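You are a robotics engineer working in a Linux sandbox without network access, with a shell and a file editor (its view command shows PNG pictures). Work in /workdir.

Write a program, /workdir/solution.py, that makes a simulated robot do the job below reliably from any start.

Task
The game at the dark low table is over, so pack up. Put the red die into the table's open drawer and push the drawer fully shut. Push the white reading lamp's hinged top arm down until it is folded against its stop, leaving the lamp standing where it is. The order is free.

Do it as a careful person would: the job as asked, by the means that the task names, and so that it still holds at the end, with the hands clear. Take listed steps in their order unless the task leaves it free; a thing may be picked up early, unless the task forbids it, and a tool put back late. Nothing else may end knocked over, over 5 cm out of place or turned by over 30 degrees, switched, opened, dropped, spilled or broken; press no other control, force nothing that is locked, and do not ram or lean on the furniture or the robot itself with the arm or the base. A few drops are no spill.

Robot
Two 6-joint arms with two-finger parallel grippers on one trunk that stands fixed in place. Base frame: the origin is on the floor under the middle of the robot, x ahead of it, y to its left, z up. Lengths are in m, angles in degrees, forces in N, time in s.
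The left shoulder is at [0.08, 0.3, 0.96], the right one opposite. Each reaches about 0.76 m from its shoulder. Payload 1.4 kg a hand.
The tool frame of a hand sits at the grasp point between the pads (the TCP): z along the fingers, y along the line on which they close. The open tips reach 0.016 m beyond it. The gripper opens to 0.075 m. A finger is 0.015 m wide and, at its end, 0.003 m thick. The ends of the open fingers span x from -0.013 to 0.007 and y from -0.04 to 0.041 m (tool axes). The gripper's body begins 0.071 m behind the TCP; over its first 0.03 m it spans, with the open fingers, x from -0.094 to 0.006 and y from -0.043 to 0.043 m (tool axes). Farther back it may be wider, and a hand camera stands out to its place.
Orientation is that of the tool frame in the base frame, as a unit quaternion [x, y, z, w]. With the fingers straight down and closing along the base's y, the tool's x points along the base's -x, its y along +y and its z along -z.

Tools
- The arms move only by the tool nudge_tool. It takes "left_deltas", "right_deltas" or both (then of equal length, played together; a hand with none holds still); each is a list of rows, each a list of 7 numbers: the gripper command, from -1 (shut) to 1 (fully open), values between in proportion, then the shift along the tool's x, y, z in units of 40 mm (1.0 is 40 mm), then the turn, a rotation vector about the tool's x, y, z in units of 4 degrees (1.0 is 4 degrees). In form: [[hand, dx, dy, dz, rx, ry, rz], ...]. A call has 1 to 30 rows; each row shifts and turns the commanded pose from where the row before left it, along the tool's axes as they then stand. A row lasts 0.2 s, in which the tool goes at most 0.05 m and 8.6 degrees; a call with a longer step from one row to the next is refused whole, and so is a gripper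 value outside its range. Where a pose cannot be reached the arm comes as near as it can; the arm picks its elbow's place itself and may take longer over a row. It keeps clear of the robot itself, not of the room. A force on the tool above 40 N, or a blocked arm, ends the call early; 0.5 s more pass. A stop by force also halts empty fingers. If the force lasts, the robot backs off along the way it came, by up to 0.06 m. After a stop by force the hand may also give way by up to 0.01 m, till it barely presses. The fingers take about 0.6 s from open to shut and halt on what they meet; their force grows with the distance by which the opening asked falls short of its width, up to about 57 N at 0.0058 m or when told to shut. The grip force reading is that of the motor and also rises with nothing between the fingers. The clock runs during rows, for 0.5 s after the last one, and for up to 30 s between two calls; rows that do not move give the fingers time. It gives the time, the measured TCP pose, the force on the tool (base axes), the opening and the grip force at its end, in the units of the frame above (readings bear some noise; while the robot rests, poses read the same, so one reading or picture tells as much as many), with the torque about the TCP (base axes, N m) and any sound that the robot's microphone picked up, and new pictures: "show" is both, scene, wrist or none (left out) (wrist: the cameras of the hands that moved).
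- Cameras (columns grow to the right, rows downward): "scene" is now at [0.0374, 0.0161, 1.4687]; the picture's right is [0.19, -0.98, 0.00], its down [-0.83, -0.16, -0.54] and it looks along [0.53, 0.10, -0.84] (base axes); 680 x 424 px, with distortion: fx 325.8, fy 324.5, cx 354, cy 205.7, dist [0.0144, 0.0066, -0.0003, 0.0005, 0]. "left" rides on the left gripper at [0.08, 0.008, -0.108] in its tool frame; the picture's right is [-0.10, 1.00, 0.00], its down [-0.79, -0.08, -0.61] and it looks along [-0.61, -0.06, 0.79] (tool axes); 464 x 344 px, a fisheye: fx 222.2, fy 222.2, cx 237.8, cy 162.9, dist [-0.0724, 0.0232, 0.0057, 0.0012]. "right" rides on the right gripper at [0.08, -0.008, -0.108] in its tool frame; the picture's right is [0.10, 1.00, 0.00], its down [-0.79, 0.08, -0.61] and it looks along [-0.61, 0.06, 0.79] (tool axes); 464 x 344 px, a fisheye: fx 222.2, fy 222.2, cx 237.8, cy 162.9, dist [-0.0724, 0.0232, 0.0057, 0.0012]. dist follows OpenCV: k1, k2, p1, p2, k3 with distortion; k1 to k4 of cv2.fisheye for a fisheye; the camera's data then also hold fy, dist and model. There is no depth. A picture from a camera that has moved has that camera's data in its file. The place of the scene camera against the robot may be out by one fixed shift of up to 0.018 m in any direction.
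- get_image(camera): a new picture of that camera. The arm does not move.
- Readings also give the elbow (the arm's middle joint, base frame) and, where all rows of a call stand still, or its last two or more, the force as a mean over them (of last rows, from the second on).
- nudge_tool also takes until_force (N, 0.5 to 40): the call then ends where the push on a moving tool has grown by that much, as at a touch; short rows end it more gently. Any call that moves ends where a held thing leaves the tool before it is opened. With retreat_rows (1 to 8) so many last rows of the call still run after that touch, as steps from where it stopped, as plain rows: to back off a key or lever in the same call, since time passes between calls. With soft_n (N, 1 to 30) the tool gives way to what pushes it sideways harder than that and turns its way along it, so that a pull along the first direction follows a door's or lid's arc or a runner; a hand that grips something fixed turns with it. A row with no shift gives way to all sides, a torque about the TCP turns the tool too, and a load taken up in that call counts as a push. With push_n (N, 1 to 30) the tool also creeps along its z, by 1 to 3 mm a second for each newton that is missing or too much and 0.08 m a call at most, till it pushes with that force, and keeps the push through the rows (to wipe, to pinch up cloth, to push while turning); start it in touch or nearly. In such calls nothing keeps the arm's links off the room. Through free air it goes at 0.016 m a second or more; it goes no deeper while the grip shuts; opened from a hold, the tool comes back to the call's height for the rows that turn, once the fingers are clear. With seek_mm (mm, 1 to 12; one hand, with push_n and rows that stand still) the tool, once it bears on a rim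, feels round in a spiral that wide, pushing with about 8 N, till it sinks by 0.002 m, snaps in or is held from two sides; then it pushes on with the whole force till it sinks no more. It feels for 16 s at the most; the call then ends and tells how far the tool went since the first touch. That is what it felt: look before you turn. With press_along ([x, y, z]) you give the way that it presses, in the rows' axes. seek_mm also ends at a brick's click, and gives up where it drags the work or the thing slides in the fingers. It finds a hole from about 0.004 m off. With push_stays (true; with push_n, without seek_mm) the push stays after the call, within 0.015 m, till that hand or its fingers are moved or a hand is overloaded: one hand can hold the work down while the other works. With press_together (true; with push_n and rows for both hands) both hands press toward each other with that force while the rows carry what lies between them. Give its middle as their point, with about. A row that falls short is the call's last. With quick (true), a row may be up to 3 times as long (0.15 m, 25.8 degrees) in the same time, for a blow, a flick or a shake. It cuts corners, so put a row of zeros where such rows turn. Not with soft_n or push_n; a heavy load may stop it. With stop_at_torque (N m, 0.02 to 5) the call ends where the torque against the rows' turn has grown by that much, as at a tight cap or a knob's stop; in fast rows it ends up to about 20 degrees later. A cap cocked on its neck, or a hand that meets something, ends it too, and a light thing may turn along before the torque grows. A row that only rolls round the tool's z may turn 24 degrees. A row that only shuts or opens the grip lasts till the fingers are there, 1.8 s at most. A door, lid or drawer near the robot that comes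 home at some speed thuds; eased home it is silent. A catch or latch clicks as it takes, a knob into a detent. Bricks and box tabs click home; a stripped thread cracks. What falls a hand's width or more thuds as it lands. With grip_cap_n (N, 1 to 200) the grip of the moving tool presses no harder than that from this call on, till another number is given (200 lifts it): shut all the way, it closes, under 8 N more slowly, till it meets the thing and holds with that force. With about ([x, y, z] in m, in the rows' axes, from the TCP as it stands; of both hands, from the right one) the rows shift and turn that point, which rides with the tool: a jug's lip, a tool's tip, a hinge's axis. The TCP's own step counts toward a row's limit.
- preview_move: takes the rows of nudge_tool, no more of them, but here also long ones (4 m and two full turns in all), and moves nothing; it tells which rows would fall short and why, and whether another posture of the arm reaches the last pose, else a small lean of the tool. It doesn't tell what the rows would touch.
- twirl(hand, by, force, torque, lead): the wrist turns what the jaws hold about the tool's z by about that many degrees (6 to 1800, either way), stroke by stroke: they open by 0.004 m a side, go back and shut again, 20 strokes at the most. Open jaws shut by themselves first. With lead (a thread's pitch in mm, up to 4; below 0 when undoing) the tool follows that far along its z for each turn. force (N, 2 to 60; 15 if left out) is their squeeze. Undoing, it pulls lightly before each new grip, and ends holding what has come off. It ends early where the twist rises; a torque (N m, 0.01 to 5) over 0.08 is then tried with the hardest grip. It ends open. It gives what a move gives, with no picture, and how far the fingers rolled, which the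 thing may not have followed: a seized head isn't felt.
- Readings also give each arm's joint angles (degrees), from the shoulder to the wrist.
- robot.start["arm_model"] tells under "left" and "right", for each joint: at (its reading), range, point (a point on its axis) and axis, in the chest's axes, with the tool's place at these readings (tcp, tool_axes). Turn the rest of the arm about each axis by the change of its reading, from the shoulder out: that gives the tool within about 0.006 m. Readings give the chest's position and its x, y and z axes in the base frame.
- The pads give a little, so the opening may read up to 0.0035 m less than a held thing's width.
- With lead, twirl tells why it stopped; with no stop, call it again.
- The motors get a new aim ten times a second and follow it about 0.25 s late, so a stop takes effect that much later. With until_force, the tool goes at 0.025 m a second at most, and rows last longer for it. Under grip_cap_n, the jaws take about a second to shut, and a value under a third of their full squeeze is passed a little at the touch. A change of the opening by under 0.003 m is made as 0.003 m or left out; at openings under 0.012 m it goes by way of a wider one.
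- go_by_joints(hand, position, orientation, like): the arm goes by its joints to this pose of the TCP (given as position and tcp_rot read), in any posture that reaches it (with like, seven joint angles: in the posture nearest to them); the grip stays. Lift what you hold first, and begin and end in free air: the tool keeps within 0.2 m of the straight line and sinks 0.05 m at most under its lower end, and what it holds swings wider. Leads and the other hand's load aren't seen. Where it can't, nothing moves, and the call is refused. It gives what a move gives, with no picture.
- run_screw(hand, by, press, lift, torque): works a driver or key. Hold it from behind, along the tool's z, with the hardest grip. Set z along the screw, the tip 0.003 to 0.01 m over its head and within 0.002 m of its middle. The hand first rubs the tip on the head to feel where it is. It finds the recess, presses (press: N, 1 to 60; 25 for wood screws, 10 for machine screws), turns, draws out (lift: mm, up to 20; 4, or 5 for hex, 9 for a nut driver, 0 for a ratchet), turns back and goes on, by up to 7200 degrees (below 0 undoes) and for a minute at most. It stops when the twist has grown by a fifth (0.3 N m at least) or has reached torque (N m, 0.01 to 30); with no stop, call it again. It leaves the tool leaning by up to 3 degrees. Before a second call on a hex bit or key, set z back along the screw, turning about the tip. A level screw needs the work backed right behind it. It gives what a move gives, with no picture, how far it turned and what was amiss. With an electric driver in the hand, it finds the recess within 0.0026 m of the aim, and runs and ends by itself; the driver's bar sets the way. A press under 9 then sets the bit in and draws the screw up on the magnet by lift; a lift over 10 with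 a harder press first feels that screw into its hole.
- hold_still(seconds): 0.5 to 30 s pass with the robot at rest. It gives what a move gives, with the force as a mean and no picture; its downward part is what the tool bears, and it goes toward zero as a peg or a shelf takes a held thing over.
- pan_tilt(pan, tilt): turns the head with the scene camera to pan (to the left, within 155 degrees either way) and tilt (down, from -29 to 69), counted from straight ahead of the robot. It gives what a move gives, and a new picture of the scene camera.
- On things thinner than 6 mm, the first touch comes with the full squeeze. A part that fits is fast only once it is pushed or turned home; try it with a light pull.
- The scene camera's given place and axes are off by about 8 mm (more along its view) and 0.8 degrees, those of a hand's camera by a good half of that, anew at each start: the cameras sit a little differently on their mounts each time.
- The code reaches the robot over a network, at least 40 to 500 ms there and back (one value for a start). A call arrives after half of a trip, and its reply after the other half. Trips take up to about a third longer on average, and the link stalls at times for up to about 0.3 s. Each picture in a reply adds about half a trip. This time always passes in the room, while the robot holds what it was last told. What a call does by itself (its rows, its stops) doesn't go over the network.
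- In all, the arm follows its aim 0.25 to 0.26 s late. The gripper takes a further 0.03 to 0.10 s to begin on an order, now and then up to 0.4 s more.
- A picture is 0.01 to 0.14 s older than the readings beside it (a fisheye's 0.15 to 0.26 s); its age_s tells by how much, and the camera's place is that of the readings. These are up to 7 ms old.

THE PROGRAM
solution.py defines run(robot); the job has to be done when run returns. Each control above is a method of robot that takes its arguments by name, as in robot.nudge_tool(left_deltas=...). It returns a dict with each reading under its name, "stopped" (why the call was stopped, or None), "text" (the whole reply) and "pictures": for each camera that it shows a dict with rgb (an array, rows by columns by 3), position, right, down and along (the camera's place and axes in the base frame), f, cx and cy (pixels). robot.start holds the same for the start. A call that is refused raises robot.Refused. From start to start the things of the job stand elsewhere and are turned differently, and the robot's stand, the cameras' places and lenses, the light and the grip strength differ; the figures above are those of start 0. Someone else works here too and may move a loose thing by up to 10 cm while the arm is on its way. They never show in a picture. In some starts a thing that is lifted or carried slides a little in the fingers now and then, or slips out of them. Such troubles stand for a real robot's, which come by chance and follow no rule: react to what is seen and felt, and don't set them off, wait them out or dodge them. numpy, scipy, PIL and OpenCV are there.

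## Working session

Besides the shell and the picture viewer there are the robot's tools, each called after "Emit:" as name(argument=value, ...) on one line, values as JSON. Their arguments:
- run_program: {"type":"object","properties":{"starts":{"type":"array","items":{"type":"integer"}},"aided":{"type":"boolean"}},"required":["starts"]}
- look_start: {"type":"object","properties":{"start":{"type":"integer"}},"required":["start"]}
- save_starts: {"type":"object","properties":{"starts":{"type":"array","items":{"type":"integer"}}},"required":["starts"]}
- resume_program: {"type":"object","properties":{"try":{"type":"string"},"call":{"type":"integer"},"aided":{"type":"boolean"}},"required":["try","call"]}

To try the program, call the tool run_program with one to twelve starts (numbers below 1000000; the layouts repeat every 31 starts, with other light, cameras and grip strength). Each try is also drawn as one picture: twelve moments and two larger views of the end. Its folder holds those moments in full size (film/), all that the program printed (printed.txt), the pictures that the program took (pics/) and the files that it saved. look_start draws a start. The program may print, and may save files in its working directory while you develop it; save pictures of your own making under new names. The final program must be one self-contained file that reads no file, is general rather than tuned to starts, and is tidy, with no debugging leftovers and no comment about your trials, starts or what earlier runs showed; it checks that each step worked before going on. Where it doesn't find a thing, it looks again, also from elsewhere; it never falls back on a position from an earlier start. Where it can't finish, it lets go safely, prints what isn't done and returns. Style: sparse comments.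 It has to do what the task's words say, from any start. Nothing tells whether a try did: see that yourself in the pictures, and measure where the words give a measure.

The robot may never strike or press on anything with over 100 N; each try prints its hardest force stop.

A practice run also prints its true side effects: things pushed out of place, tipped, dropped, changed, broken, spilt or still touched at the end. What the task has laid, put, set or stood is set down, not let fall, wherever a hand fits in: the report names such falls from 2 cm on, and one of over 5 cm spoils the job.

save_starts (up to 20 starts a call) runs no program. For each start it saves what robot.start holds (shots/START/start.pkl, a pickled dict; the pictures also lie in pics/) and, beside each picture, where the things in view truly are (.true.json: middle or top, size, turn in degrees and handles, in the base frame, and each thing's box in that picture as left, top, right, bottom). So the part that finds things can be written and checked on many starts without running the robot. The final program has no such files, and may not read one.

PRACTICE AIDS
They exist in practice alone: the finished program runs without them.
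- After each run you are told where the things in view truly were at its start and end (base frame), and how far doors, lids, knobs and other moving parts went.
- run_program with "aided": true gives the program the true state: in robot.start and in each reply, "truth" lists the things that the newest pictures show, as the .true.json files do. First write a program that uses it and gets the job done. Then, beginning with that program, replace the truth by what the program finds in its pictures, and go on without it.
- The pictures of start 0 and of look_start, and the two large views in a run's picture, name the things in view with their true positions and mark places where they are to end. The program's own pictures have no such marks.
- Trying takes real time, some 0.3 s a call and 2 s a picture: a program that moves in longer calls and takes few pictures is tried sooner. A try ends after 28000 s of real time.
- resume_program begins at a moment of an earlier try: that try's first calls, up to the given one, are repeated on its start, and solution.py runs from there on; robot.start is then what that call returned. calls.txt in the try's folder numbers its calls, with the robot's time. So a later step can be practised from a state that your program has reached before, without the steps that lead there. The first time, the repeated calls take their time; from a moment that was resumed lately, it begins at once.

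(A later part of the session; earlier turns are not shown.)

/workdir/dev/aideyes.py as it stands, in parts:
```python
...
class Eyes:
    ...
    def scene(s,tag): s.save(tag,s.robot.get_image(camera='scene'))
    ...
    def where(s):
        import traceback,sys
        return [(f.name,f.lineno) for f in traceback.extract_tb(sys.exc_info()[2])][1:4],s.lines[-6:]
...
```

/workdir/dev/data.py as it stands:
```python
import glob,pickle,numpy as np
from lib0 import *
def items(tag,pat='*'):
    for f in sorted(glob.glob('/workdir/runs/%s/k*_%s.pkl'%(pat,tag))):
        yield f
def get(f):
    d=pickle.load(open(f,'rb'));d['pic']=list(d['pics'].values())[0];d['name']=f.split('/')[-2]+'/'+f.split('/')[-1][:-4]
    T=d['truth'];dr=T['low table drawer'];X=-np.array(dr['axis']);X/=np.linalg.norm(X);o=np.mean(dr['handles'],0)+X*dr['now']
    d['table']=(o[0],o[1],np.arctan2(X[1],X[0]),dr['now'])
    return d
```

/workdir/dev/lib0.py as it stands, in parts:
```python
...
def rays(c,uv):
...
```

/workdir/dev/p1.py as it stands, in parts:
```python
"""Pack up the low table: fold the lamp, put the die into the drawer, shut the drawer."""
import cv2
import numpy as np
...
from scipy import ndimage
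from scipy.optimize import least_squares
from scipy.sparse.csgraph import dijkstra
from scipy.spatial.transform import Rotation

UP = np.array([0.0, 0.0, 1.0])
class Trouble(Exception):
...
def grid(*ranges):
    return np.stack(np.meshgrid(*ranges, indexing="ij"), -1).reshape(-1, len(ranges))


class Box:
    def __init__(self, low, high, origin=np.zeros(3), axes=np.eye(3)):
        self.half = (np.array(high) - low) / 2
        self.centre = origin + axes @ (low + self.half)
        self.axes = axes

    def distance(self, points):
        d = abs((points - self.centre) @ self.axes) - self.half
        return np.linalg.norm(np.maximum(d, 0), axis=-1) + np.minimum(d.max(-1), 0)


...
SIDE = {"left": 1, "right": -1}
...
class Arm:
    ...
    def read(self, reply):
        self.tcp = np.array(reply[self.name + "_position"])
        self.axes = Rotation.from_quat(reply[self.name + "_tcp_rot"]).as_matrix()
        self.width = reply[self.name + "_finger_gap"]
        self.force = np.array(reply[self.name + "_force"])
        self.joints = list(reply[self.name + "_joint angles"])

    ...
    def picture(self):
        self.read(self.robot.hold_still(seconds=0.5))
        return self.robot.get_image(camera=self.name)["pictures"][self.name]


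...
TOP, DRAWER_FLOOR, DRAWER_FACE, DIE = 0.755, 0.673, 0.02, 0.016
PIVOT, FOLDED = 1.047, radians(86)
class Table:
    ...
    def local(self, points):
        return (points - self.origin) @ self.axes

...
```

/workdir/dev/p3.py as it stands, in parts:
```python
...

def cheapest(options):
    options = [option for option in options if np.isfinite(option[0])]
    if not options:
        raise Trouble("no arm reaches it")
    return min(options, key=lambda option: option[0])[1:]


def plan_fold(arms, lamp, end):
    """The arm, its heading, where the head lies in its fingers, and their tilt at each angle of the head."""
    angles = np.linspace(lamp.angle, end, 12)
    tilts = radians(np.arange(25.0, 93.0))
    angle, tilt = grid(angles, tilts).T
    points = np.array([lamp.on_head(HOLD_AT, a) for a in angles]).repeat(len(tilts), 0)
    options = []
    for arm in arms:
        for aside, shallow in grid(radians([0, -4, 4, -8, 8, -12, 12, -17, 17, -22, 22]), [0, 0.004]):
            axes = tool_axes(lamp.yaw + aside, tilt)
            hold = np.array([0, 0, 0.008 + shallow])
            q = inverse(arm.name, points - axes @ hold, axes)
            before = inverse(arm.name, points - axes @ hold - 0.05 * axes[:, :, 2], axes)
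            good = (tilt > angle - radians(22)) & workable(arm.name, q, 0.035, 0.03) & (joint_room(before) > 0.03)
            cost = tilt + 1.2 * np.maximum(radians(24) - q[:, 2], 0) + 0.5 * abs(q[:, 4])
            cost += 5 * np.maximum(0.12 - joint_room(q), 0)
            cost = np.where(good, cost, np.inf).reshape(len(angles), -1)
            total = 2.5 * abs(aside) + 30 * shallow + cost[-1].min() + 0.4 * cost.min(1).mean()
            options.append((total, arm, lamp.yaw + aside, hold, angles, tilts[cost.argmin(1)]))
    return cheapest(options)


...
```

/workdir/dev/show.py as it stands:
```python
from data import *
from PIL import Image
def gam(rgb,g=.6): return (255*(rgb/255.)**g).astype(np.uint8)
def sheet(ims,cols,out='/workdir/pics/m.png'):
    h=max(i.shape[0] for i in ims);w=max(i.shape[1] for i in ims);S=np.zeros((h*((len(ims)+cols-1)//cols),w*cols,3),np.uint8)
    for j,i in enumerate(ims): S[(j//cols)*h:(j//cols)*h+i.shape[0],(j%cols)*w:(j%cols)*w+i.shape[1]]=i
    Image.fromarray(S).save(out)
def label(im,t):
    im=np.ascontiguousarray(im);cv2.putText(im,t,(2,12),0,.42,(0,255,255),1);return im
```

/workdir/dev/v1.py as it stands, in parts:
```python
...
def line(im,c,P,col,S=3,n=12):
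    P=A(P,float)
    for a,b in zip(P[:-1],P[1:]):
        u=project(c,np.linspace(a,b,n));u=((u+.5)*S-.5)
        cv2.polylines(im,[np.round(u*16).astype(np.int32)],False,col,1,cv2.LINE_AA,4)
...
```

View /workdir/pics/m.png

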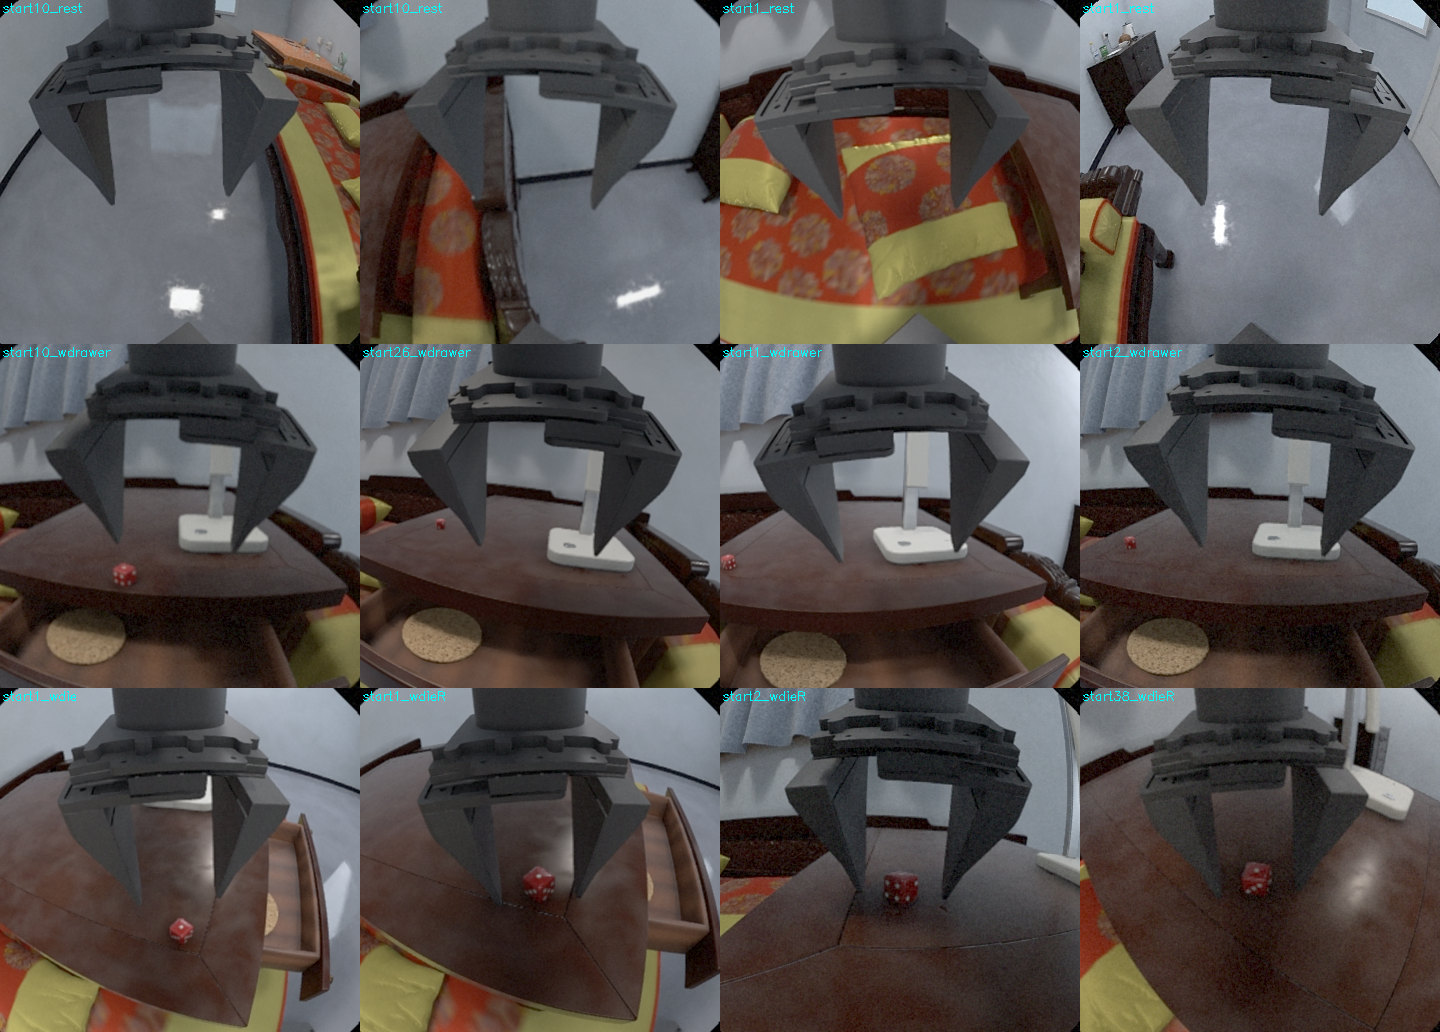

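```bash
cd /workdir/dev; sed -i 's/^from scipy.optimize import least_squares$/from scipy.spatial import ConvexHull/; /^from scipy import ndimage$/d' p1.py; python3 - <<'E'
s=open('/workdir/dev/p1.py').read()
s=s.replace('''from scipy.spatial import ConvexHull
from scipy.sparse.csgraph import dijkstra
''','''from scipy.sparse.csgraph import dijkstra
from scipy.spatial import ConvexHull
''')
open('/workdir/dev/p1.py','w').write(s)
E
cat > p2a.py <<'E'


# ---- Fitting the outlines of solids to a picture

def motion(shift=(0, 0, 0), turn=(0, 0, 0)):
    matrix = np.eye(4)
    matrix[:3, :3], matrix[:3, 3] = cv2.Rodrigues(np.array(turn, float))[0], shift
    return matrix


def moved(matrix, points):
    return points @ matrix[:3, :3].T + matrix[:3, 3]


def rounded(low, high, radius=0.0, bevel=0.0):
    """Points on a box whose upright edges are rounded by radius and whose other edges by bevel."""
    low, high = np.array(low), np.array(high)
    around, up = grid(np.linspace(0, np.pi / 2, 5), np.linspace(0, np.pi / 2, 3)).T
    wide = radius - bevel + bevel * np.cos(up)
    corner = np.c_[wide * np.cos(around), wide * np.sin(around), bevel * np.sin(up)]
    corner += (high - low) / 2 - [radius, radius, bevel]
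    return (low + high) / 2 + (grid([-1, 1], [-1, 1], [-1, 1])[:, None] * corner).reshape(-1, 3)


class Solid:
    """A convex part of a thing. tint is how its colour differs from what lies behind it, if that is known."""

    def __init__(self, frame, corners, layer, tint=(0, 0, 0)):
        self.frame, self.layer, self.tint = frame, layer, np.array(tint, float)
        hull = ConvexHull(corners)
        self.planes = hull.equations
        self.faces = np.c_[np.arange(len(hull.simplices)).repeat(3), hull.neighbors.ravel()]
        ends = corners[hull.simplices[:, [[1, 2], [2, 0], [0, 1]]]]
        normals = np.cross(ends[:, 0, 1] - ends[:, 0, 0], ends[:, 1, 1] - ends[:, 1, 0])
        backward = (normals * self.planes[:, :3]).sum(1) < 0
        ends[backward] = ends[backward, :, ::-1]
        self.ends = ends.reshape(-1, 2, 3)

    def outline(self, eye, step):
        """Points of the outline, about step radians apart as seen from eye, and its direction there."""
        facing = self.planes @ np.r_[eye, 1] > 0
        ends = self.ends[facing[self.faces[:, 0]] & ~facing[self.faces[:, 1]]]
        ways = np.repeat(ends[:, 1] - ends[:, 0], 60, 0) / 60
        points = np.repeat(ends[:, 0], 60, 0) + ways * np.tile(np.arange(60) + 0.5, len(ends))[:, None]
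        seen = np.linalg.norm(np.cross(ways, points - eye), axis=1) / ((points - eye) ** 2).sum(1)
        taken = np.diff(np.cumsum(seen) // step, prepend=0) > 0
        return points[taken], ways[taken] / np.linalg.norm(ways[taken], axis=1, keepdims=True)

    def hides(self, eye, points, margin):
        height = self.planes @ np.r_[eye, 1] - margin
        fall = (eye - points) @ self.planes[:, :3].T
        crossing = height / np.where(fall == 0, 1e-12, fall)
        return np.where(fall >= 0, crossing, 0).max(1) < np.where(fall < 0, crossing, np.inf).min(1)


class View:
    """A picture. A scene is a dict of the things' places and of how the camera is off from its readings."""

    def __init__(self, picture, arm=None):
        self.picture, self.rgb, self.slopes = picture, np.float32(picture["rgb"]), {}
        camera = motion(picture["position"])
        camera[:3, :3] = np.transpose([picture["right"], picture["down"], picture["along"]])
        self.to_camera = np.linalg.inv(camera)
        self.hand, self.gap = motion(arm.tcp if arm else picture["position"]), arm and arm.width
        if arm:
            self.hand[:3, :3] = arm.axes

    def frames(self, scene):
        """Each thing's frame in the camera's."""
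        s = defaultdict(float, scene)
        mount = motion([s["mount_x"], s["mount_y"], s["mount_z"]]) @ self.to_camera
        centre = self.hand[:3, 3]
        base = mount @ motion(centre, [s["sway_x"], s["sway_y"], s["sway_z"]]) @ motion(-centre)
        table = base @ motion([s["x"], s["y"], s["z"]], s["yaw"] * UP)
        lamp = table @ motion([s["lamp_x"], s["lamp_y"], 0], s["lamp_turn"] * UP)
        gap = self.gap or 0
        return {"base": base, "table": table, "lamp": lamp, "hand": mount @ self.hand,
                "drawer": table @ motion([DRAWER_FACE - s["out"], 0, 0]),
                "head": lamp @ motion(PIVOT * UP, [0, -s["angle"], 0]),
                "die": table @ motion([s["die_x"], s["die_y"], s["die_z"]], s["die_turn"] * UP),
                "finger": mount @ self.hand @ motion([0, gap / 2, 0]),
                "other finger": mount @ self.hand @ motion([0, -gap / 2, 0])}

    def pixels(self, points):
        """Pixels of points in the camera's frame; those behind it land outside the picture."""
        p, k = self.picture, self.picture["dist"]
        x, y, z = np.moveaxis(points, -1, 0)
        if p["model"] == "fisheye":
            off = np.hypot(x, y) + 1e-12
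            t = np.minimum(np.arctan2(off, z), 1.6)
            scale = t * np.polyval([*k[::-1], 1], t * t) / off
            x, y = x * scale, y * scale
        else:
            x, y = np.array([x, y]) / np.maximum(z, 1e-3)
            rr = np.minimum(x * x + y * y, 4)
            scale = np.polyval([k[4], k[1], k[0], 1], rr)
            x, y = (x * scale + 2 * k[2] * x * y + k[3] * (rr + 2 * x * x),
                    y * scale + k[2] * (rr + 2 * y * y) + 2 * k[3] * x * y)
        return np.stack([p["f"] * x + p["cx"], p["fy"] * y + p["cy"]], -1)

    def within(self, pixels):
        inside = ((pixels > 3) & (pixels < np.array(self.rgb.shape[1::-1]) - 4)).all(-1)
        if self.picture["model"] == "fisheye":
            inside &= np.linalg.norm(pixels - [self.picture["cx"], self.picture["cy"]], axis=-1) < 195
        return inside

    def sample(self, image, pixels):
        return cv2.remap(image, np.float32(pixels), None, cv2.INTER_LINEAR)

    def edginess(self, blur, pixels, normals, tints):
        """From 0 to 1, how well the picture's edges at pixels (tries by points) suit the outline."""
        if blur not in self.slopes:
            soft = cv2.GaussianBlur(self.rgb, (0, 0), blur)
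            slopes = np.gradient(soft, axis=(1, 0))
            steepest = cv2.dilate(np.linalg.norm(slopes, axis=(0, 3)), np.ones((2 * round(2 * blur) + 1,) * 2))
            scale = cv2.GaussianBlur(steepest + (0.04 * soft.mean(2) + 1.5) / blur, (0, 0), blur)
            self.slopes[blur] = [np.float32(slope / scale[..., None]) for slope in slopes]
        inward = -sum(self.sample(self.slopes[blur][i], pixels) * normals[:, i, None] for i in (0, 1))
        return np.where(tints.any(1), np.maximum((inward * tints).sum(-1), 0), np.linalg.norm(inward, axis=-1))

    def outline(self, scene, solids, screens, step):
        """The visible outline: its points by solid, its outward normals in the picture, and the tints."""
        frames = self.frames(scene)
        inverses = {name: np.linalg.inv(frame) for name, frame in frames.items()}
        parts, normals, tints = [], [], []
        for solid in solids:
            points, ways = solid.outline(inverses[solid.frame][:3, 3], step / self.picture["f"])
            seen = moved(frames[solid.frame], points)
            pixels = self.pixels(seen)
            keep = self.within(pixels)
            for other in solids + screens:
                if other is not solid and other.layer >= solid.layer:
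                    inverse_frame = inverses[other.frame]
                    keep &= ~other.hides(inverse_frame[:3, 3], moved(inverse_frame, seen), 0.002)
            along = (self.pixels(moved(frames[solid.frame], points + 1e-4 * ways)) - pixels)[keep]
            parts.append((solid.frame, points[keep]))
            normals.append(along[:, ::-1] * [-1, 1] / np.linalg.norm(along, axis=1, keepdims=True))
            tints.append(np.tile(solid.tint, (keep.sum(), 1)))
        return parts, np.vstack(normals), np.vstack(tints)

    def trace(self, scene, parts):
        frames = self.frames(scene)
        return self.pixels(np.vstack([moved(frames[name], points) for name, points in parts]))

    def linear(self, scene, spread, parts):
        """The outline's pixels, and how they move as each unknown changes by its spread."""
        pixels = self.trace(scene, parts)
        changed = [self.trace({**scene, key: scene.get(key, 0) + 0.01 * size}, parts) for key, size in spread.items()]
        return pixels, (np.array(changed) - pixels) / 0.01

    def match(self, scene, solids, screens=(), blur=1.0):
        """How well the outline lies on edges, from 0 to 1."""
        parts, normals, tints = self.outline(scene, solids, list(screens), 3)
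        if len(normals) < 4:
            return 0.0
        return self.edginess(blur, self.trace(scene, parts)[None], normals, tints).mean()

    def fit(self, scene, spread, solids, screens=(), step=4, wide=True):
        """The likeliest scene, where spread tells by how much each unknown may differ from the given one."""
        def scene_at(state):
            return {**scene, **{key: scene.get(key, 0) + x * spread[key] for key, x in zip(spread, state)}}

        def prepare(state):
            parts, normals, tints = self.outline(scene_at(state), solids, list(screens), step)
            if len(normals) < 6:
                raise Trouble("it is not in view")
            return *self.linear(scene_at(state), spread, parts), normals, tints

        def worth(blur, states, pixels, rates, normals, tints):
            tries = pixels + np.tensordot(states, rates, 1)
            return self.edginess(blur, tries, normals, tints).sum(1)

        state, rng = np.zeros(len(spread)), np.random.default_rng(0)
        for blur, size in [(8, 1.2), (5, 0.6), (3, 0.25)][:3 * wide]:
            model = prepare(state)
            crowd = rng.normal(state, size, (1500, len(state)))
            for _ in range(6):
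                merit = worth(blur, crowd - state, *model) - 0.4 * (crowd ** 2).sum(1)
                best = crowd[np.argsort(-merit)[:50]]
                crowd = np.vstack([best, rng.choice(best, 400) + 0.5 * np.subtract(*rng.choice(best, (2, 400)))])
            state = best[0]
        for blur in (3, 2, 1.4, 1.0, 1.0):
            pixels, rates, normals, tints = prepare(state)
            across, start = (rates * normals).sum(-1), state
            offsets = np.linspace(-2, 2, 17)[:, None] * blur
            for _ in range(4):
                now = (state - start) @ across
                edges = self.edginess(blur, pixels + (now + offsets)[..., None] * normals, normals, tints)
                pull = edges ** 4 * np.exp(-0.3 * (offsets / blur) ** 2) + 1e-9
                miss = (pull * offsets).sum(0) / pull.sum(0)
                weight = pull.max(0) ** 0.5 / (0.5 * blur ** 2 + miss ** 2)
                normal = (across * weight) @ across.T + np.eye(len(state))
                state = state + np.linalg.solve(normal, (across * weight) @ miss - state)
        return scene_at(state)
E
sed -i 's/^import cv2$/from collections import defaultdict\n\nimport cv2/' p1.py; head -14 p1.py
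cat > vis.py <<'E'
from show import *
import time
exec(open('/workdir/dev/p1.py').read()+open('/workdir/dev/p2a.py').read())
class FA:
    def __init__(s,a): s.name,s.tcp,s.axes,s.width=a
def view(d): return View(d['pic'],d['arm'] and FA(d['arm']))
def truth(d):
    x,y,yaw,out=d['table'];t=Table(x,y,yaw,out);h=d['truth']['reading lamp head'];p=t.local(np.array(h['pivot']));ax=h['axis'];di=d['truth']['dice'];q=t.local(np.array(di['centre']))
    return dict(x=x,y=y,yaw=yaw,out=out,lamp_x=p[0],lamp_y=p[1],lamp_turn=np.arctan2(-ax[0],ax[1])-yaw,angle=-radians(h['now']),die_x=q[0],die_y=q[1],die_z=q[2],die_turn=radians(di['yaw'])-yaw)
def draw(v,scene,solids,screens=(),zoom=2,centre=None,size=(250,230),step=3,g=.6,normals=False):
    parts,n,_=v.outline(scene,solids,list(screens),step);px=v.trace(scene,parts)
    c=np.round((px.min(0)+px.max(0))/2 if centre is None else centre);o=c-np.array(size)//2
    M=np.array([[zoom,0,-o[0]*zoom],[0,zoom,-o[1]*zoom]],float)
    im=cv2.warpAffine(gam(v.picture['rgb'],g),M,(int(size[0]*zoom),int(size[1]*zoom)),flags=cv2.INTER_CUBIC)
    for p,m in zip((px-o)*zoom,n):
        cv2.circle(im,tuple((p*16).round().astype(int)),14,(0,255,0),-1,cv2.LINE_AA,4)
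        if normals: cv2.line(im,tuple(p.round().astype(int)),tuple((p+5*m).round().astype(int)),(0,255,255))
    return im[::-1,::-1].copy() if v.gap is not None else im
E
cat > shapes.py <<'E'
WHITE = (0.45, 0.62, 0.64)
LAMP = [Solid("lamp", rounded([-.091, -.06, TOP], [.039, .06, .774], .022, .004), 2, WHITE),
        Solid("lamp", rounded([.009, -.0135, .77], [.021, .0135, 1.055], .003), 2, WHITE),
        Solid("head", rounded([-.19, -.018, -.006], [0, .018, .006], .005, .003), 2, WHITE)]
TABLE = [Solid("table", rounded([-.003, -.235, .73], [.758, .235, TOP]), 1)]
DRAWER = [Solid("drawer", rounded([0, -.185, .66], [.012, .185, .72]), 0),
          Solid("drawer", rounded([.01, -.143, .665], [.28, .143, .715]), 0)]
E
cat > f1.py <<'E'
from vis import *
exec(open('shapes.py').read())
ims=[]
for run in ['019_start1','018_start26','019_start17']:
  for f in list(items('lamp',run))[:2]:
    d=get(f);v=view(d);T=truth(d);t0=time.time()
    s=v.fit(T,dict(x=.02,y=.02,z=.012,yaw=.02,sway_x=.012,sway_y=.012),TABLE+LAMP)
    print(d['name'],{k:round(s[k]-T.get(k,0),4) for k in s if s[k]!=T.get(k,0)},v.match(s,TABLE,LAMP).round(2),v.match(s,LAMP).round(2),round(time.time()-t0,2))
    c=v.pixels(moved(v.frames(s)['table'],np.array([.1,-.02,.8])))
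    ims.append(draw(v,s,TABLE+LAMP+DRAWER,centre=c,normals=len(ims)==0))
sheet(ims,3)
E
python3 f1.py
```

```text
"""Pack up the low table: fold the lamp, put the die into the drawer, shut the drawer."""
from collections import defaultdict

import cv2
import numpy as np
from numpy import radians
from scipy.sparse.csgraph import dijkstra
from scipy.spatial import ConvexHull
from scipy.spatial.transform import Rotation

UP = np.array([0.0, 0.0, 1.0])


class Trouble(Exception):
019_start1/k004_lamp {'x': np.float64(0.0007), 'y': np.float64(-0.0288), 'yaw': np.float64(0.0086), 'z': np.float64(0.0051), 'sway_x': np.float64(0.0106), 'sway_y': np.float64(-0.005)} 0.58 0.66 0.41
019_start1/k006_lamp {'x': np.float64(0.0046), 'y': np.float64(-0.0188), 'yaw': np.float64(0.0038), 'z': np.float64(0.0104), 'sway_x': np.float64(0.0026), 'sway_y': np.float64(-0.0009)} 0.56 0.62 0.35
018_start26/k004_lamp {'x': np.float64(-0.0128), 'y': np.float64(0.0035), 'yaw': np.float64(0.0033), 'z': np.float64(0.0008), 'sway_x': np.float64(0.0164), 'sway_y': np.float64(-0.0094)} 0.56 0.65 0.38
018_start26/k006_lamp {'x': np.float64(-0.0318), 'y': np.float64(0.0185), 'yaw': np.float64(0.0012), 'z': np.float64(-0.0111), 'sway_x': np.float64(-0.0016), 'sway_y': np.float64(-0.0222)} 0.62 0.45 0.34
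019_start17/k004_lamp {'x': np.float64(-0.0158), 'y': np.float64(-0.0073), 'yaw': np.float64(-0.0058), 'z': np.float64(0.0162), 'sway_x': np.float64(-0.0186), 'sway_y': np.float64(-0.0081)} 0.67 0.7 0.35
019_start17/k006_lamp {'x': np.float64(-0.0167), 'y': np.float64(-0.0104), 'yaw': np.float64(-0.0047), 'z': np.float64(0.0163), 'sway_x': np.float64(-0.0153), 'sway_y': np.float64(-0.0092)} 0.67 0.68 0.3
```

View /workdir/pics/m.png

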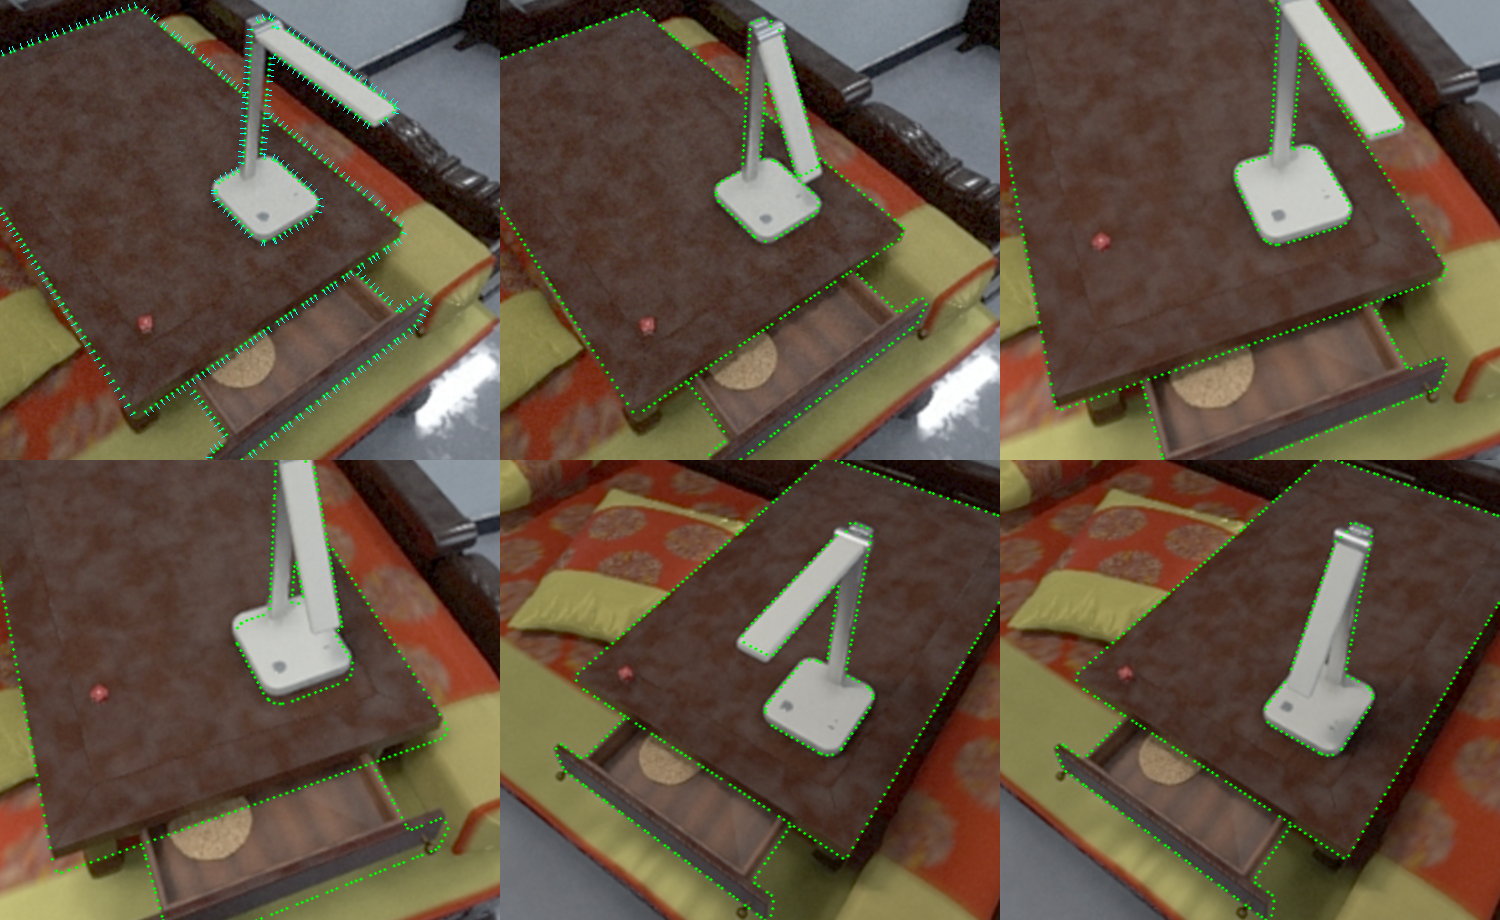

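```bash
cd /workdir/dev; python3 - <<'E'
s=open('p2a.py').read()
old=s[s.index('    def fit('):]
new='''    def fit(self, scene, spread, solids, screens=(), step=4, blurs=(8, 5, 3, 0)):
        """The likeliest scene, where spread tells by how much each unknown may differ from the given one."""
        def scene_at(state):
            return {**scene, **{key: scene.get(key, 0) + x * spread[key] for key, x in zip(spread, state)}}

        def prepare(state):
            parts, normals, tints = self.outline(scene_at(state), solids, list(screens), step)
            if len(normals) < 6:
                raise Trouble("it is not in view")
            return *self.linear(scene_at(state), spread, parts), normals, tints

        def search(blur):
            state, crowd = np.zeros(len(spread)), rng.normal(0, 1.2, (2000, len(spread)))
            while blur > 2:
                pixels, rates, normals, tints = prepare(state)
                for _ in range(5):
                    edges = self.edginess(blur, pixels + np.tensordot(crowd - state, rates, 1), normals, tints)
                    best = crowd[np.argsort(0.4 * (crowd ** 2).sum(1) - edges.sum(1))[:50]]
                    crowd = np.vstack([best, rng.choice(best, 300) + 0.6 * np.subtract(*rng.choice(best, (2, 300)))])
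                state, blur = best[0], blur // 1.5
            return state

        def polish(state):
            for blur in (2, 1.4, 1.0):
                pixels, rates, normals, tints = prepare(state)
                across, start = (rates * normals).sum(-1), state
                offsets = np.linspace(-2, 2, 17)[:, None] * blur
                for _ in range(6):
                    now = (state - start) @ across
                    edges = self.edginess(blur, pixels + (now + offsets)[..., None] * normals, normals, tints)
                    pull = edges ** 4 * np.exp(-0.3 * (offsets / blur) ** 2) + 1e-9
                    miss = (pull * offsets).sum(0) / pull.sum(0)
                    weight = pull.max(0) ** 0.5 / (0.5 * blur ** 2 + miss ** 2)
                    normal = (across * weight) @ across.T + np.eye(len(state))
                    state = state + np.linalg.solve(normal, (across * weight) @ miss - state)
            return 0.4 * state @ state - edges[8].sum(), scene_at(state)

        rng = np.random.default_rng(0)
        return cheapest([polish(search(blur)) for blur in blurs])[0]
'''
open('p2a.py','w').write(s.replace(old,new))
s=open('p3.py').read()
c=s[s.index('def cheapest'):s.index('def plan_fold')]
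open('p3.py','w').write(s.replace(c,''))
s=open('p1.py').read()
open('p1.py','w').write(s.replace('class Box:',c+'class Box:'))
E
python3 f1.py | sed 's/np.float64//g' | cut -c1-200
cat > f2.py <<'E'
from vis import *
ims=[]
for hand in ['left','right']:
    acc=[]
    for f in list(items('rest','01[6-9]*')):
        d=get(f)
        if d['arm'][0]!=hand: continue
        acc.append(d)
    print(hand,len(acc),[np.round((a['pic']['position']-a['arm'][1])@a['arm'][2],4) for a in acc[:3]],[(a['pic']['f'],a['pic']['cx'],a['pic']['cy']) for a in acc[:3]])
    k=0
    for d in acc:
        rgb=d['pic']['rgb']
        if np.median(rgb[120:150,160:320,2])>70 and k<3:
            k+=1;im=cv2.resize(gam(rgb[110:290,100:380]),None,fx=2,fy=2,interpolation=cv2.INTER_CUBIC);v=view(d)
            for y in(-.0375,.0375):
              for x in(-.013,-.003,.007):
                p=v.pixels(moved(v.frames({})['hand'],np.array([x,y,.016])));cv2.circle(im,tuple(((p-[100,110])*2).round().astype(int)),2,(0,255,0),-1)
            ims.append(label(im,d['name']))
sheet(ims,3)
E
python3 f2.py
```

```text
019_start1/k004_lamp {'x': (0.0007), 'y': (-0.0289), 'yaw': (0.0088), 'z': (0.0051), 'sway_x': (0.0107), 'sway_y': (-0.005)} 0.58 0.66 0.47
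019_start1/k006_lamp {'x': (0.0044), 'y': (-0.0187), 'yaw': (0.0036), 'z': (0.0102), 'sway_x': (0.0023), 'sway_y': (-0.0012)} 0.56 0.62 0.44
018_start26/k004_lamp {'x': (-0.0064), 'y': (0.0064), 'yaw': (0.0033), 'z': (0.0036), 'sway_x': (0.013), 'sway_y': (-0.0044)} 0.59 0.65 0.47
018_start26/k006_lamp {'x': (0.0103), 'y': (-0.0021), 'yaw': (0.0022), 'z': (0.0125), 'sway_x': (0.0246), 'sway_y': (0.0065)} 0.65 0.52 0.44
019_start17/k004_lamp {'x': (-0.0156), 'y': (-0.0074), 'yaw': (-0.0056), 'z': (0.0164), 'sway_x': (-0.0185), 'sway_y': (-0.0079)} 0.67 0.7 0.44
019_start17/k006_lamp {'x': (-0.0167), 'y': (-0.0103), 'yaw': (-0.0046), 'z': (0.0161), 'sway_x': (-0.0155), 'sway_y': (-0.0093)} 0.67 0.68 0.41
left 22 [array([ 0.0807,  0.0074, -0.1082]), array([ 0.0805,  0.0075, -0.1083]), array([ 0.0807,  0.0074, -0.108 ])] [(222.2, 237.8, 162.9), (222.2, 237.8, 162.9), (222.2, 237.8, 162.9)]
right 22 [array([ 0.0804, -0.0082, -0.108 ]), array([ 0.0801, -0.0081, -0.108 ]), array([ 0.0801, -0.0078, -0.1082])] [(222.2, 237.8, 162.9), (222.2, 237.8, 162.9), (222.2, 237.8, 162.9)]
```

View /workdir/pics/m.png

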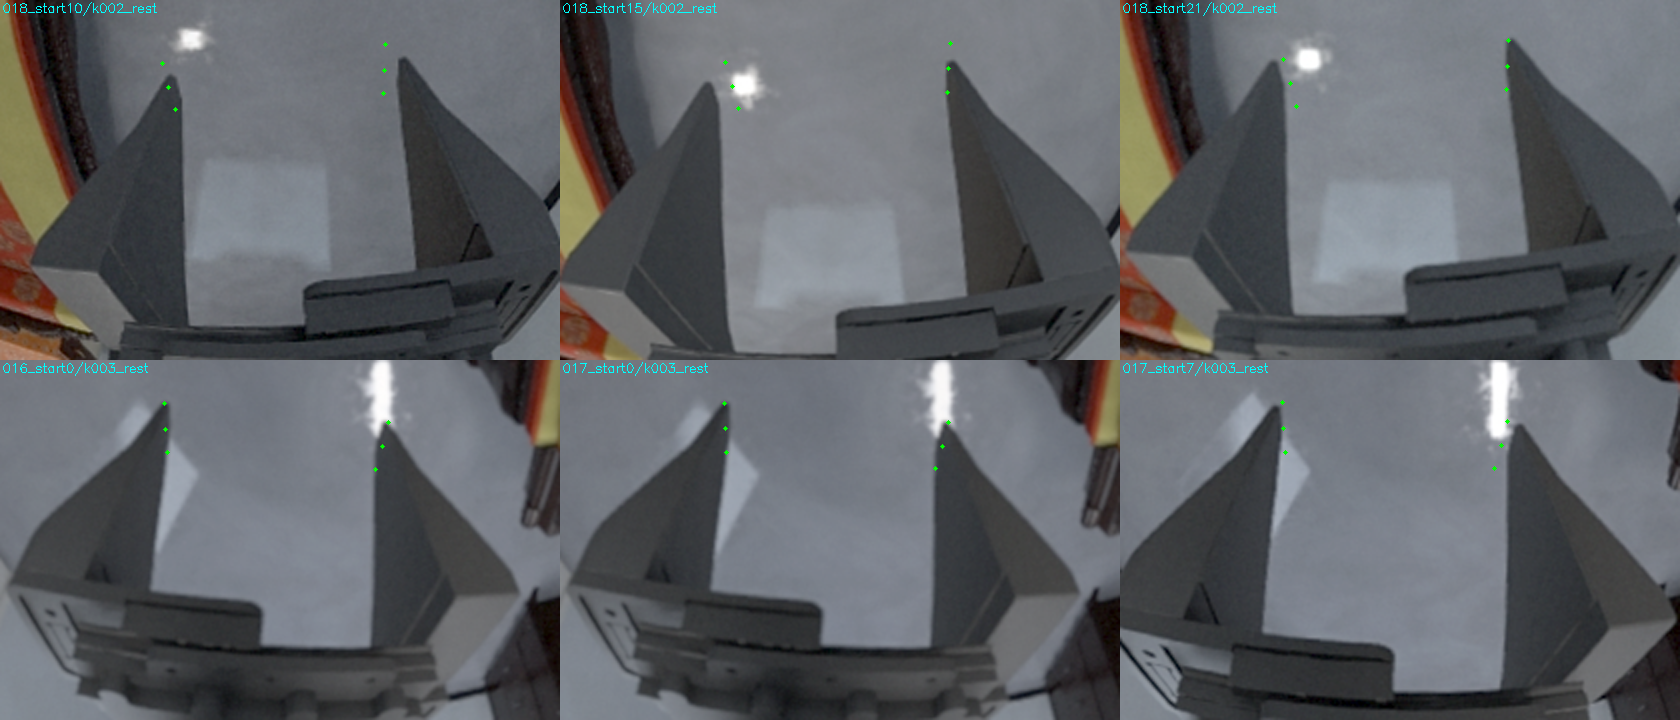

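```bash
cd /workdir/dev; cat > f3.py <<'E'
from vis import *
import json
def fingers(p):
    c=np.array([(p['tx'],0,.016),(p['tx'],p['ty'],.016),(p['bx'],0,.016),(p['bx'],p['ty'],.016),(p['ix'],0,-.06),(p['ix'],.02,-.06),(.006,0,-.06),(.006,p['oy'],-.06),(.006,p['my'],-.035)])
    dark=(-.7,-.6,-.38)
    return [Solid('finger',c,3,dark),Solid('other finger',c*[1,-1,1],3,dark)]
BODY=[Solid('hand',rounded([-.1,-.1,-.2],[.012,.1,-.046]),4)]
p=dict(tx=.004,ty=.003,bx=-.009,ix=-.07,oy=.036,my=.027)
V={};seen=set()
for f in items('rest'):
    d=get(f);key=(f.split('/')[-2][4:],d['arm'][0])
    if key not in seen: seen.add(key);V[key]=view(d)
sp=dict(mount_x=.004,mount_y=.004,mount_z=.004)
for it in range(4):
    F=fingers(p);S={k:v.fit({},sp,F,BODY,3,(4,)) for k,v in V.items()};Q={k:V[k].match(S[k],F,BODY) for k in V}
    good=[k for k in V if Q[k]>np.percentile(list(Q.values()),25)]
    for h in SIDE:
        a=np.array([list(S[k].values()) for k in good if k[1]==h]);print(h,len(a),(a.mean(0)*1000).round(1),(a.std(0)*1000).round(1))
    m={n:np.mean([S[k][n] for k in good]) for n in sp};m['mount_x']=0;m['mount_z']*=0
    S0={k:{n:S[k][n]-m[n] for n in sp} for k in good}
    def tot(p):
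        F=fingers(p);return np.mean([V[k].match(S0[k],F,BODY,1.4) for k in good])
    for st in (.002,.0007):
      for n in p:
        p=max([{**p,n:p[n]+x*st*(3 if n=='ix' else 1)} for x in(-1,0,1)],key=tot)
    print({k:round(x,4) for k,x in p.items()},tot(p).round(3),np.round(sorted(Q.values())[:8],2))
ks=sorted(V,key=Q.get);ks=ks[:3]+ks[-3:]
sheet([label(draw(V[k],S[k],fingers(p),BODY,centre=(238,195),size=(280,170)),str(k)) for k in ks],3)
E
time python3 f3.py | sed 's/np.float64//g'
```

```text
left 19 [-0.1  7.9 -6.4] [2.5 3.  6.5]
right 12 [-2.3  6.8 -5.1] [2.4 3.3 5.1]
{'tx': 0.0027, 'ty': 0.001, 'bx': -0.011, 'ix': -0.07, 'oy': 0.034, 'my': 0.0243} 0.319 [0.24 0.24 0.26 0.26 0.26 0.27 0.28 0.29]
left 19 [-0.5  6.2 -7.1] [2.6 2.2 6.5]
right 12 [-2.2  5.7 -6. ] [2.4 1.6 5.4]
{'tx': 0.0034, 'ty': -0.001, 'bx': -0.009, 'ix': -0.0661, 'oy': 0.0347, 'my': 0.0223} 0.354 [0.24 0.24 0.26 0.26 0.27 0.27 0.27 0.29]
left 18 [-0.2  5.6 -8.7] [2.5 2.  6.6]
right 13 [-1.9  4.  -6.3] [3.5 2.7 5. ]
{'tx': 0.0027, 'ty': -0.001, 'bx': -0.0083, 'ix': -0.0742, 'oy': 0.032, 'my': 0.0196} 0.361 [0.26 0.28 0.29 0.29 0.29 0.3  0.31 0.31]
left 18 [-0.3  4.2 -8.8] [2.5 1.9 6.6]
right 13 [-2.7  3.3 -6.4] [3.  2.1 5.1]
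{'tx': 0.0, 'ty': -0.001, 'bx': -0.009, 'ix': -0.0763, 'oy': 0.0313, 'my': 0.0169} 0.402 [0.27 0.3  0.31 0.31 0.31 0.31 0.31 0.33]
real	0m12.048s
user	0m18.411s
sys	0m0.827s
```

View /workdir/pics/m.png

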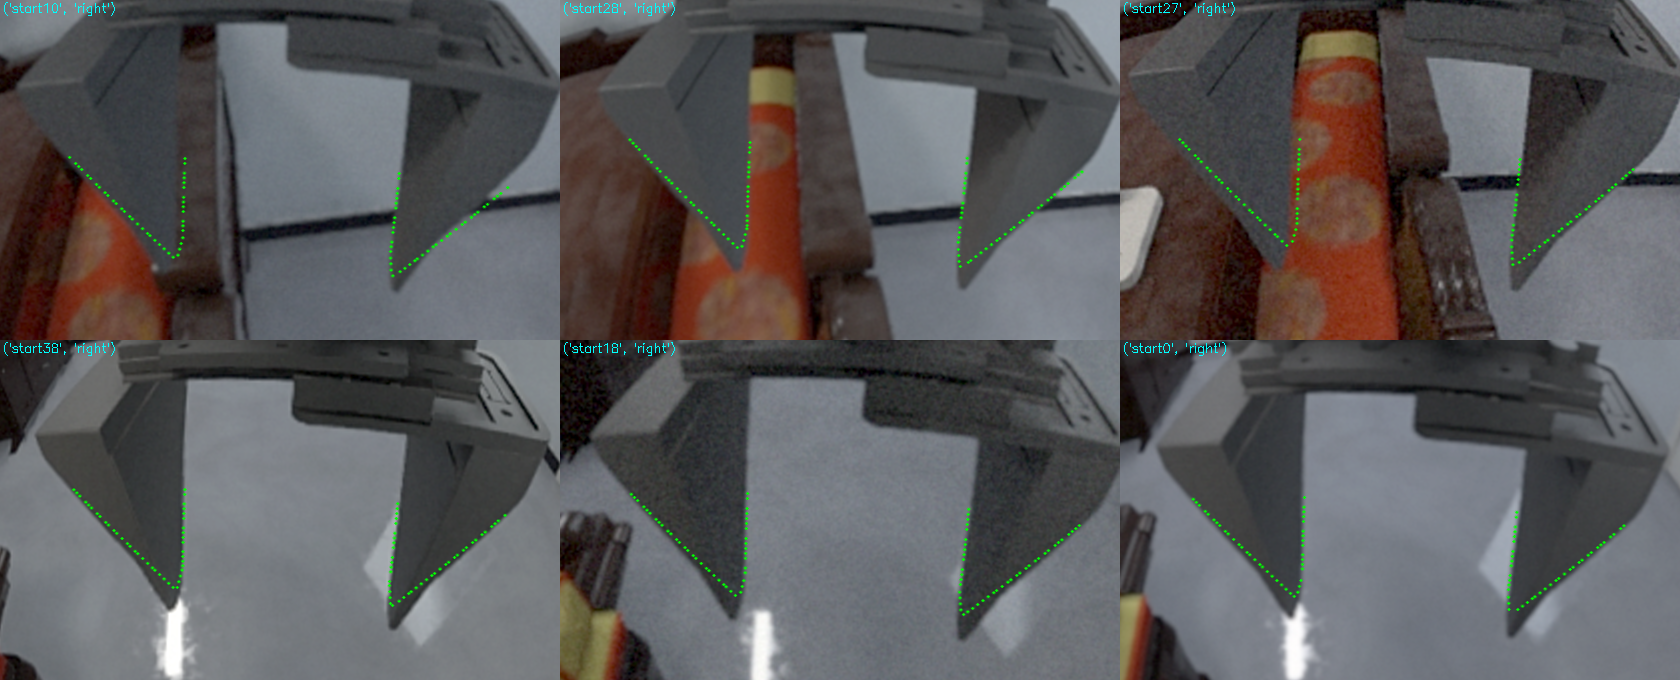

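```bash
cd /workdir/dev; python3 - <<'E'
from vis import *
d=get('/workdir/runs/016_start0/k003_rest.pkl');n,tcp,R,w=d['arm'];c=d['pic'];o=(c['position']-tcp)@R
for uv in [(183.5,131.5),(167.5,152.5),(120,191.5),(104,219),(293,141),(310,162),(348,205),(358,225)]:
    r=rays(c,[uv])[0]@R;print((o+r*(.005-o[0])/r[0]).round(4))
for uv,y in [((184,145),-1),((175.5,225),-1),((288,160),1),((286,250),1)]:
    r=rays(c,[uv])[0]@R;print((o+r*(.0375*y-o[1])/r[1]).round(4))
E
python3 - <<'E'
s=open('/workdir/dev/f3.py').read()
a=s.index('def fingers');b=s.index('BODY=')
s=s[:a]+'''def fingers(p):
    dark=(-.7,-.6,-.38)
    def ring(z,w,back): return [(x,y,z) for x in (.005,back) for y in (0,w if x>0 else .001)]
    tip=np.array(ring(p['tz'],p['ty'],p['bx'])+ring(-.06,p['oy'],p['ix']))
    root=np.array(ring(-.003,p['my'],0)+ring(-.036,p['ry'],0)+ring(-.06,p['sy'],0))
    return [Solid(f,c*[1,s,1],3,dark) for f,s in (('finger',1),('other finger',-1)) for c in (tip,root)]
'''+s[b:]
s=s.replace("p=dict(tx=.004,ty=.003,bx=-.009,ix=-.07,oy=.036,my=.027)","p=dict(tz=.016,ty=.002,bx=-.009,ix=-.07,oy=.024,my=.007,ry=.024,sy=.031)").replace('[.012,.1,-.046]','[.012,.1,-.058]').replace("m['mount_x']=0;m['mount_z']*=0","").replace('range(4)','range(6)')
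open('/workdir/dev/f3.py','w').write(s)
E
sed -i 's/moved(inverse_frame, seen), 0.002)/moved(inverse_frame, seen), 0.0005)/' p2a.py; python3 f3.py | sed 's/np.float64//g' | tail -6
```

```text
[ 0.005  -0.0374  0.0198]
[ 0.005  -0.0421 -0.0055]
[ 0.005  -0.0591 -0.0406]
[ 0.005  -0.0608 -0.0587]
[0.005  0.0378 0.0194]
[ 0.005   0.0443 -0.0037]
[ 0.005   0.0582 -0.0393]
[ 0.005   0.0594 -0.0531]
[-0.0061 -0.0375  0.0199]
[-0.0393 -0.0375 -0.0248]
[-0.0105  0.0375  0.0179]
[-0.0475  0.0375 -0.0347]
left 15 [-0.   0.3  0.6] [2.7 2.  7. ]
right 16 [-1.2 -0.5  0.1] [3.2 2.2 6.3]
{'tz': 0.0154, 'ty': 0.0033, 'bx': -0.0029, 'ix': -0.0598, 'oy': 0.0212, 'my': 0.0016, 'ry': 0.02, 'sy': 0.0283} 0.571 [0.37 0.37 0.37 0.38 0.41 0.41 0.42 0.42]
left 15 [-0.   0.3  0.6] [2.7 2.  7. ]
right 16 [-1.2 -0.5  0.1] [3.2 2.2 6.3]
{'tz': 0.0154, 'ty': 0.0033, 'bx': -0.0029, 'ix': -0.0598, 'oy': 0.0212, 'my': 0.0016, 'ry': 0.02, 'sy': 0.0283} 0.571 [0.37 0.37 0.37 0.38 0.41 0.41 0.42 0.42]
```

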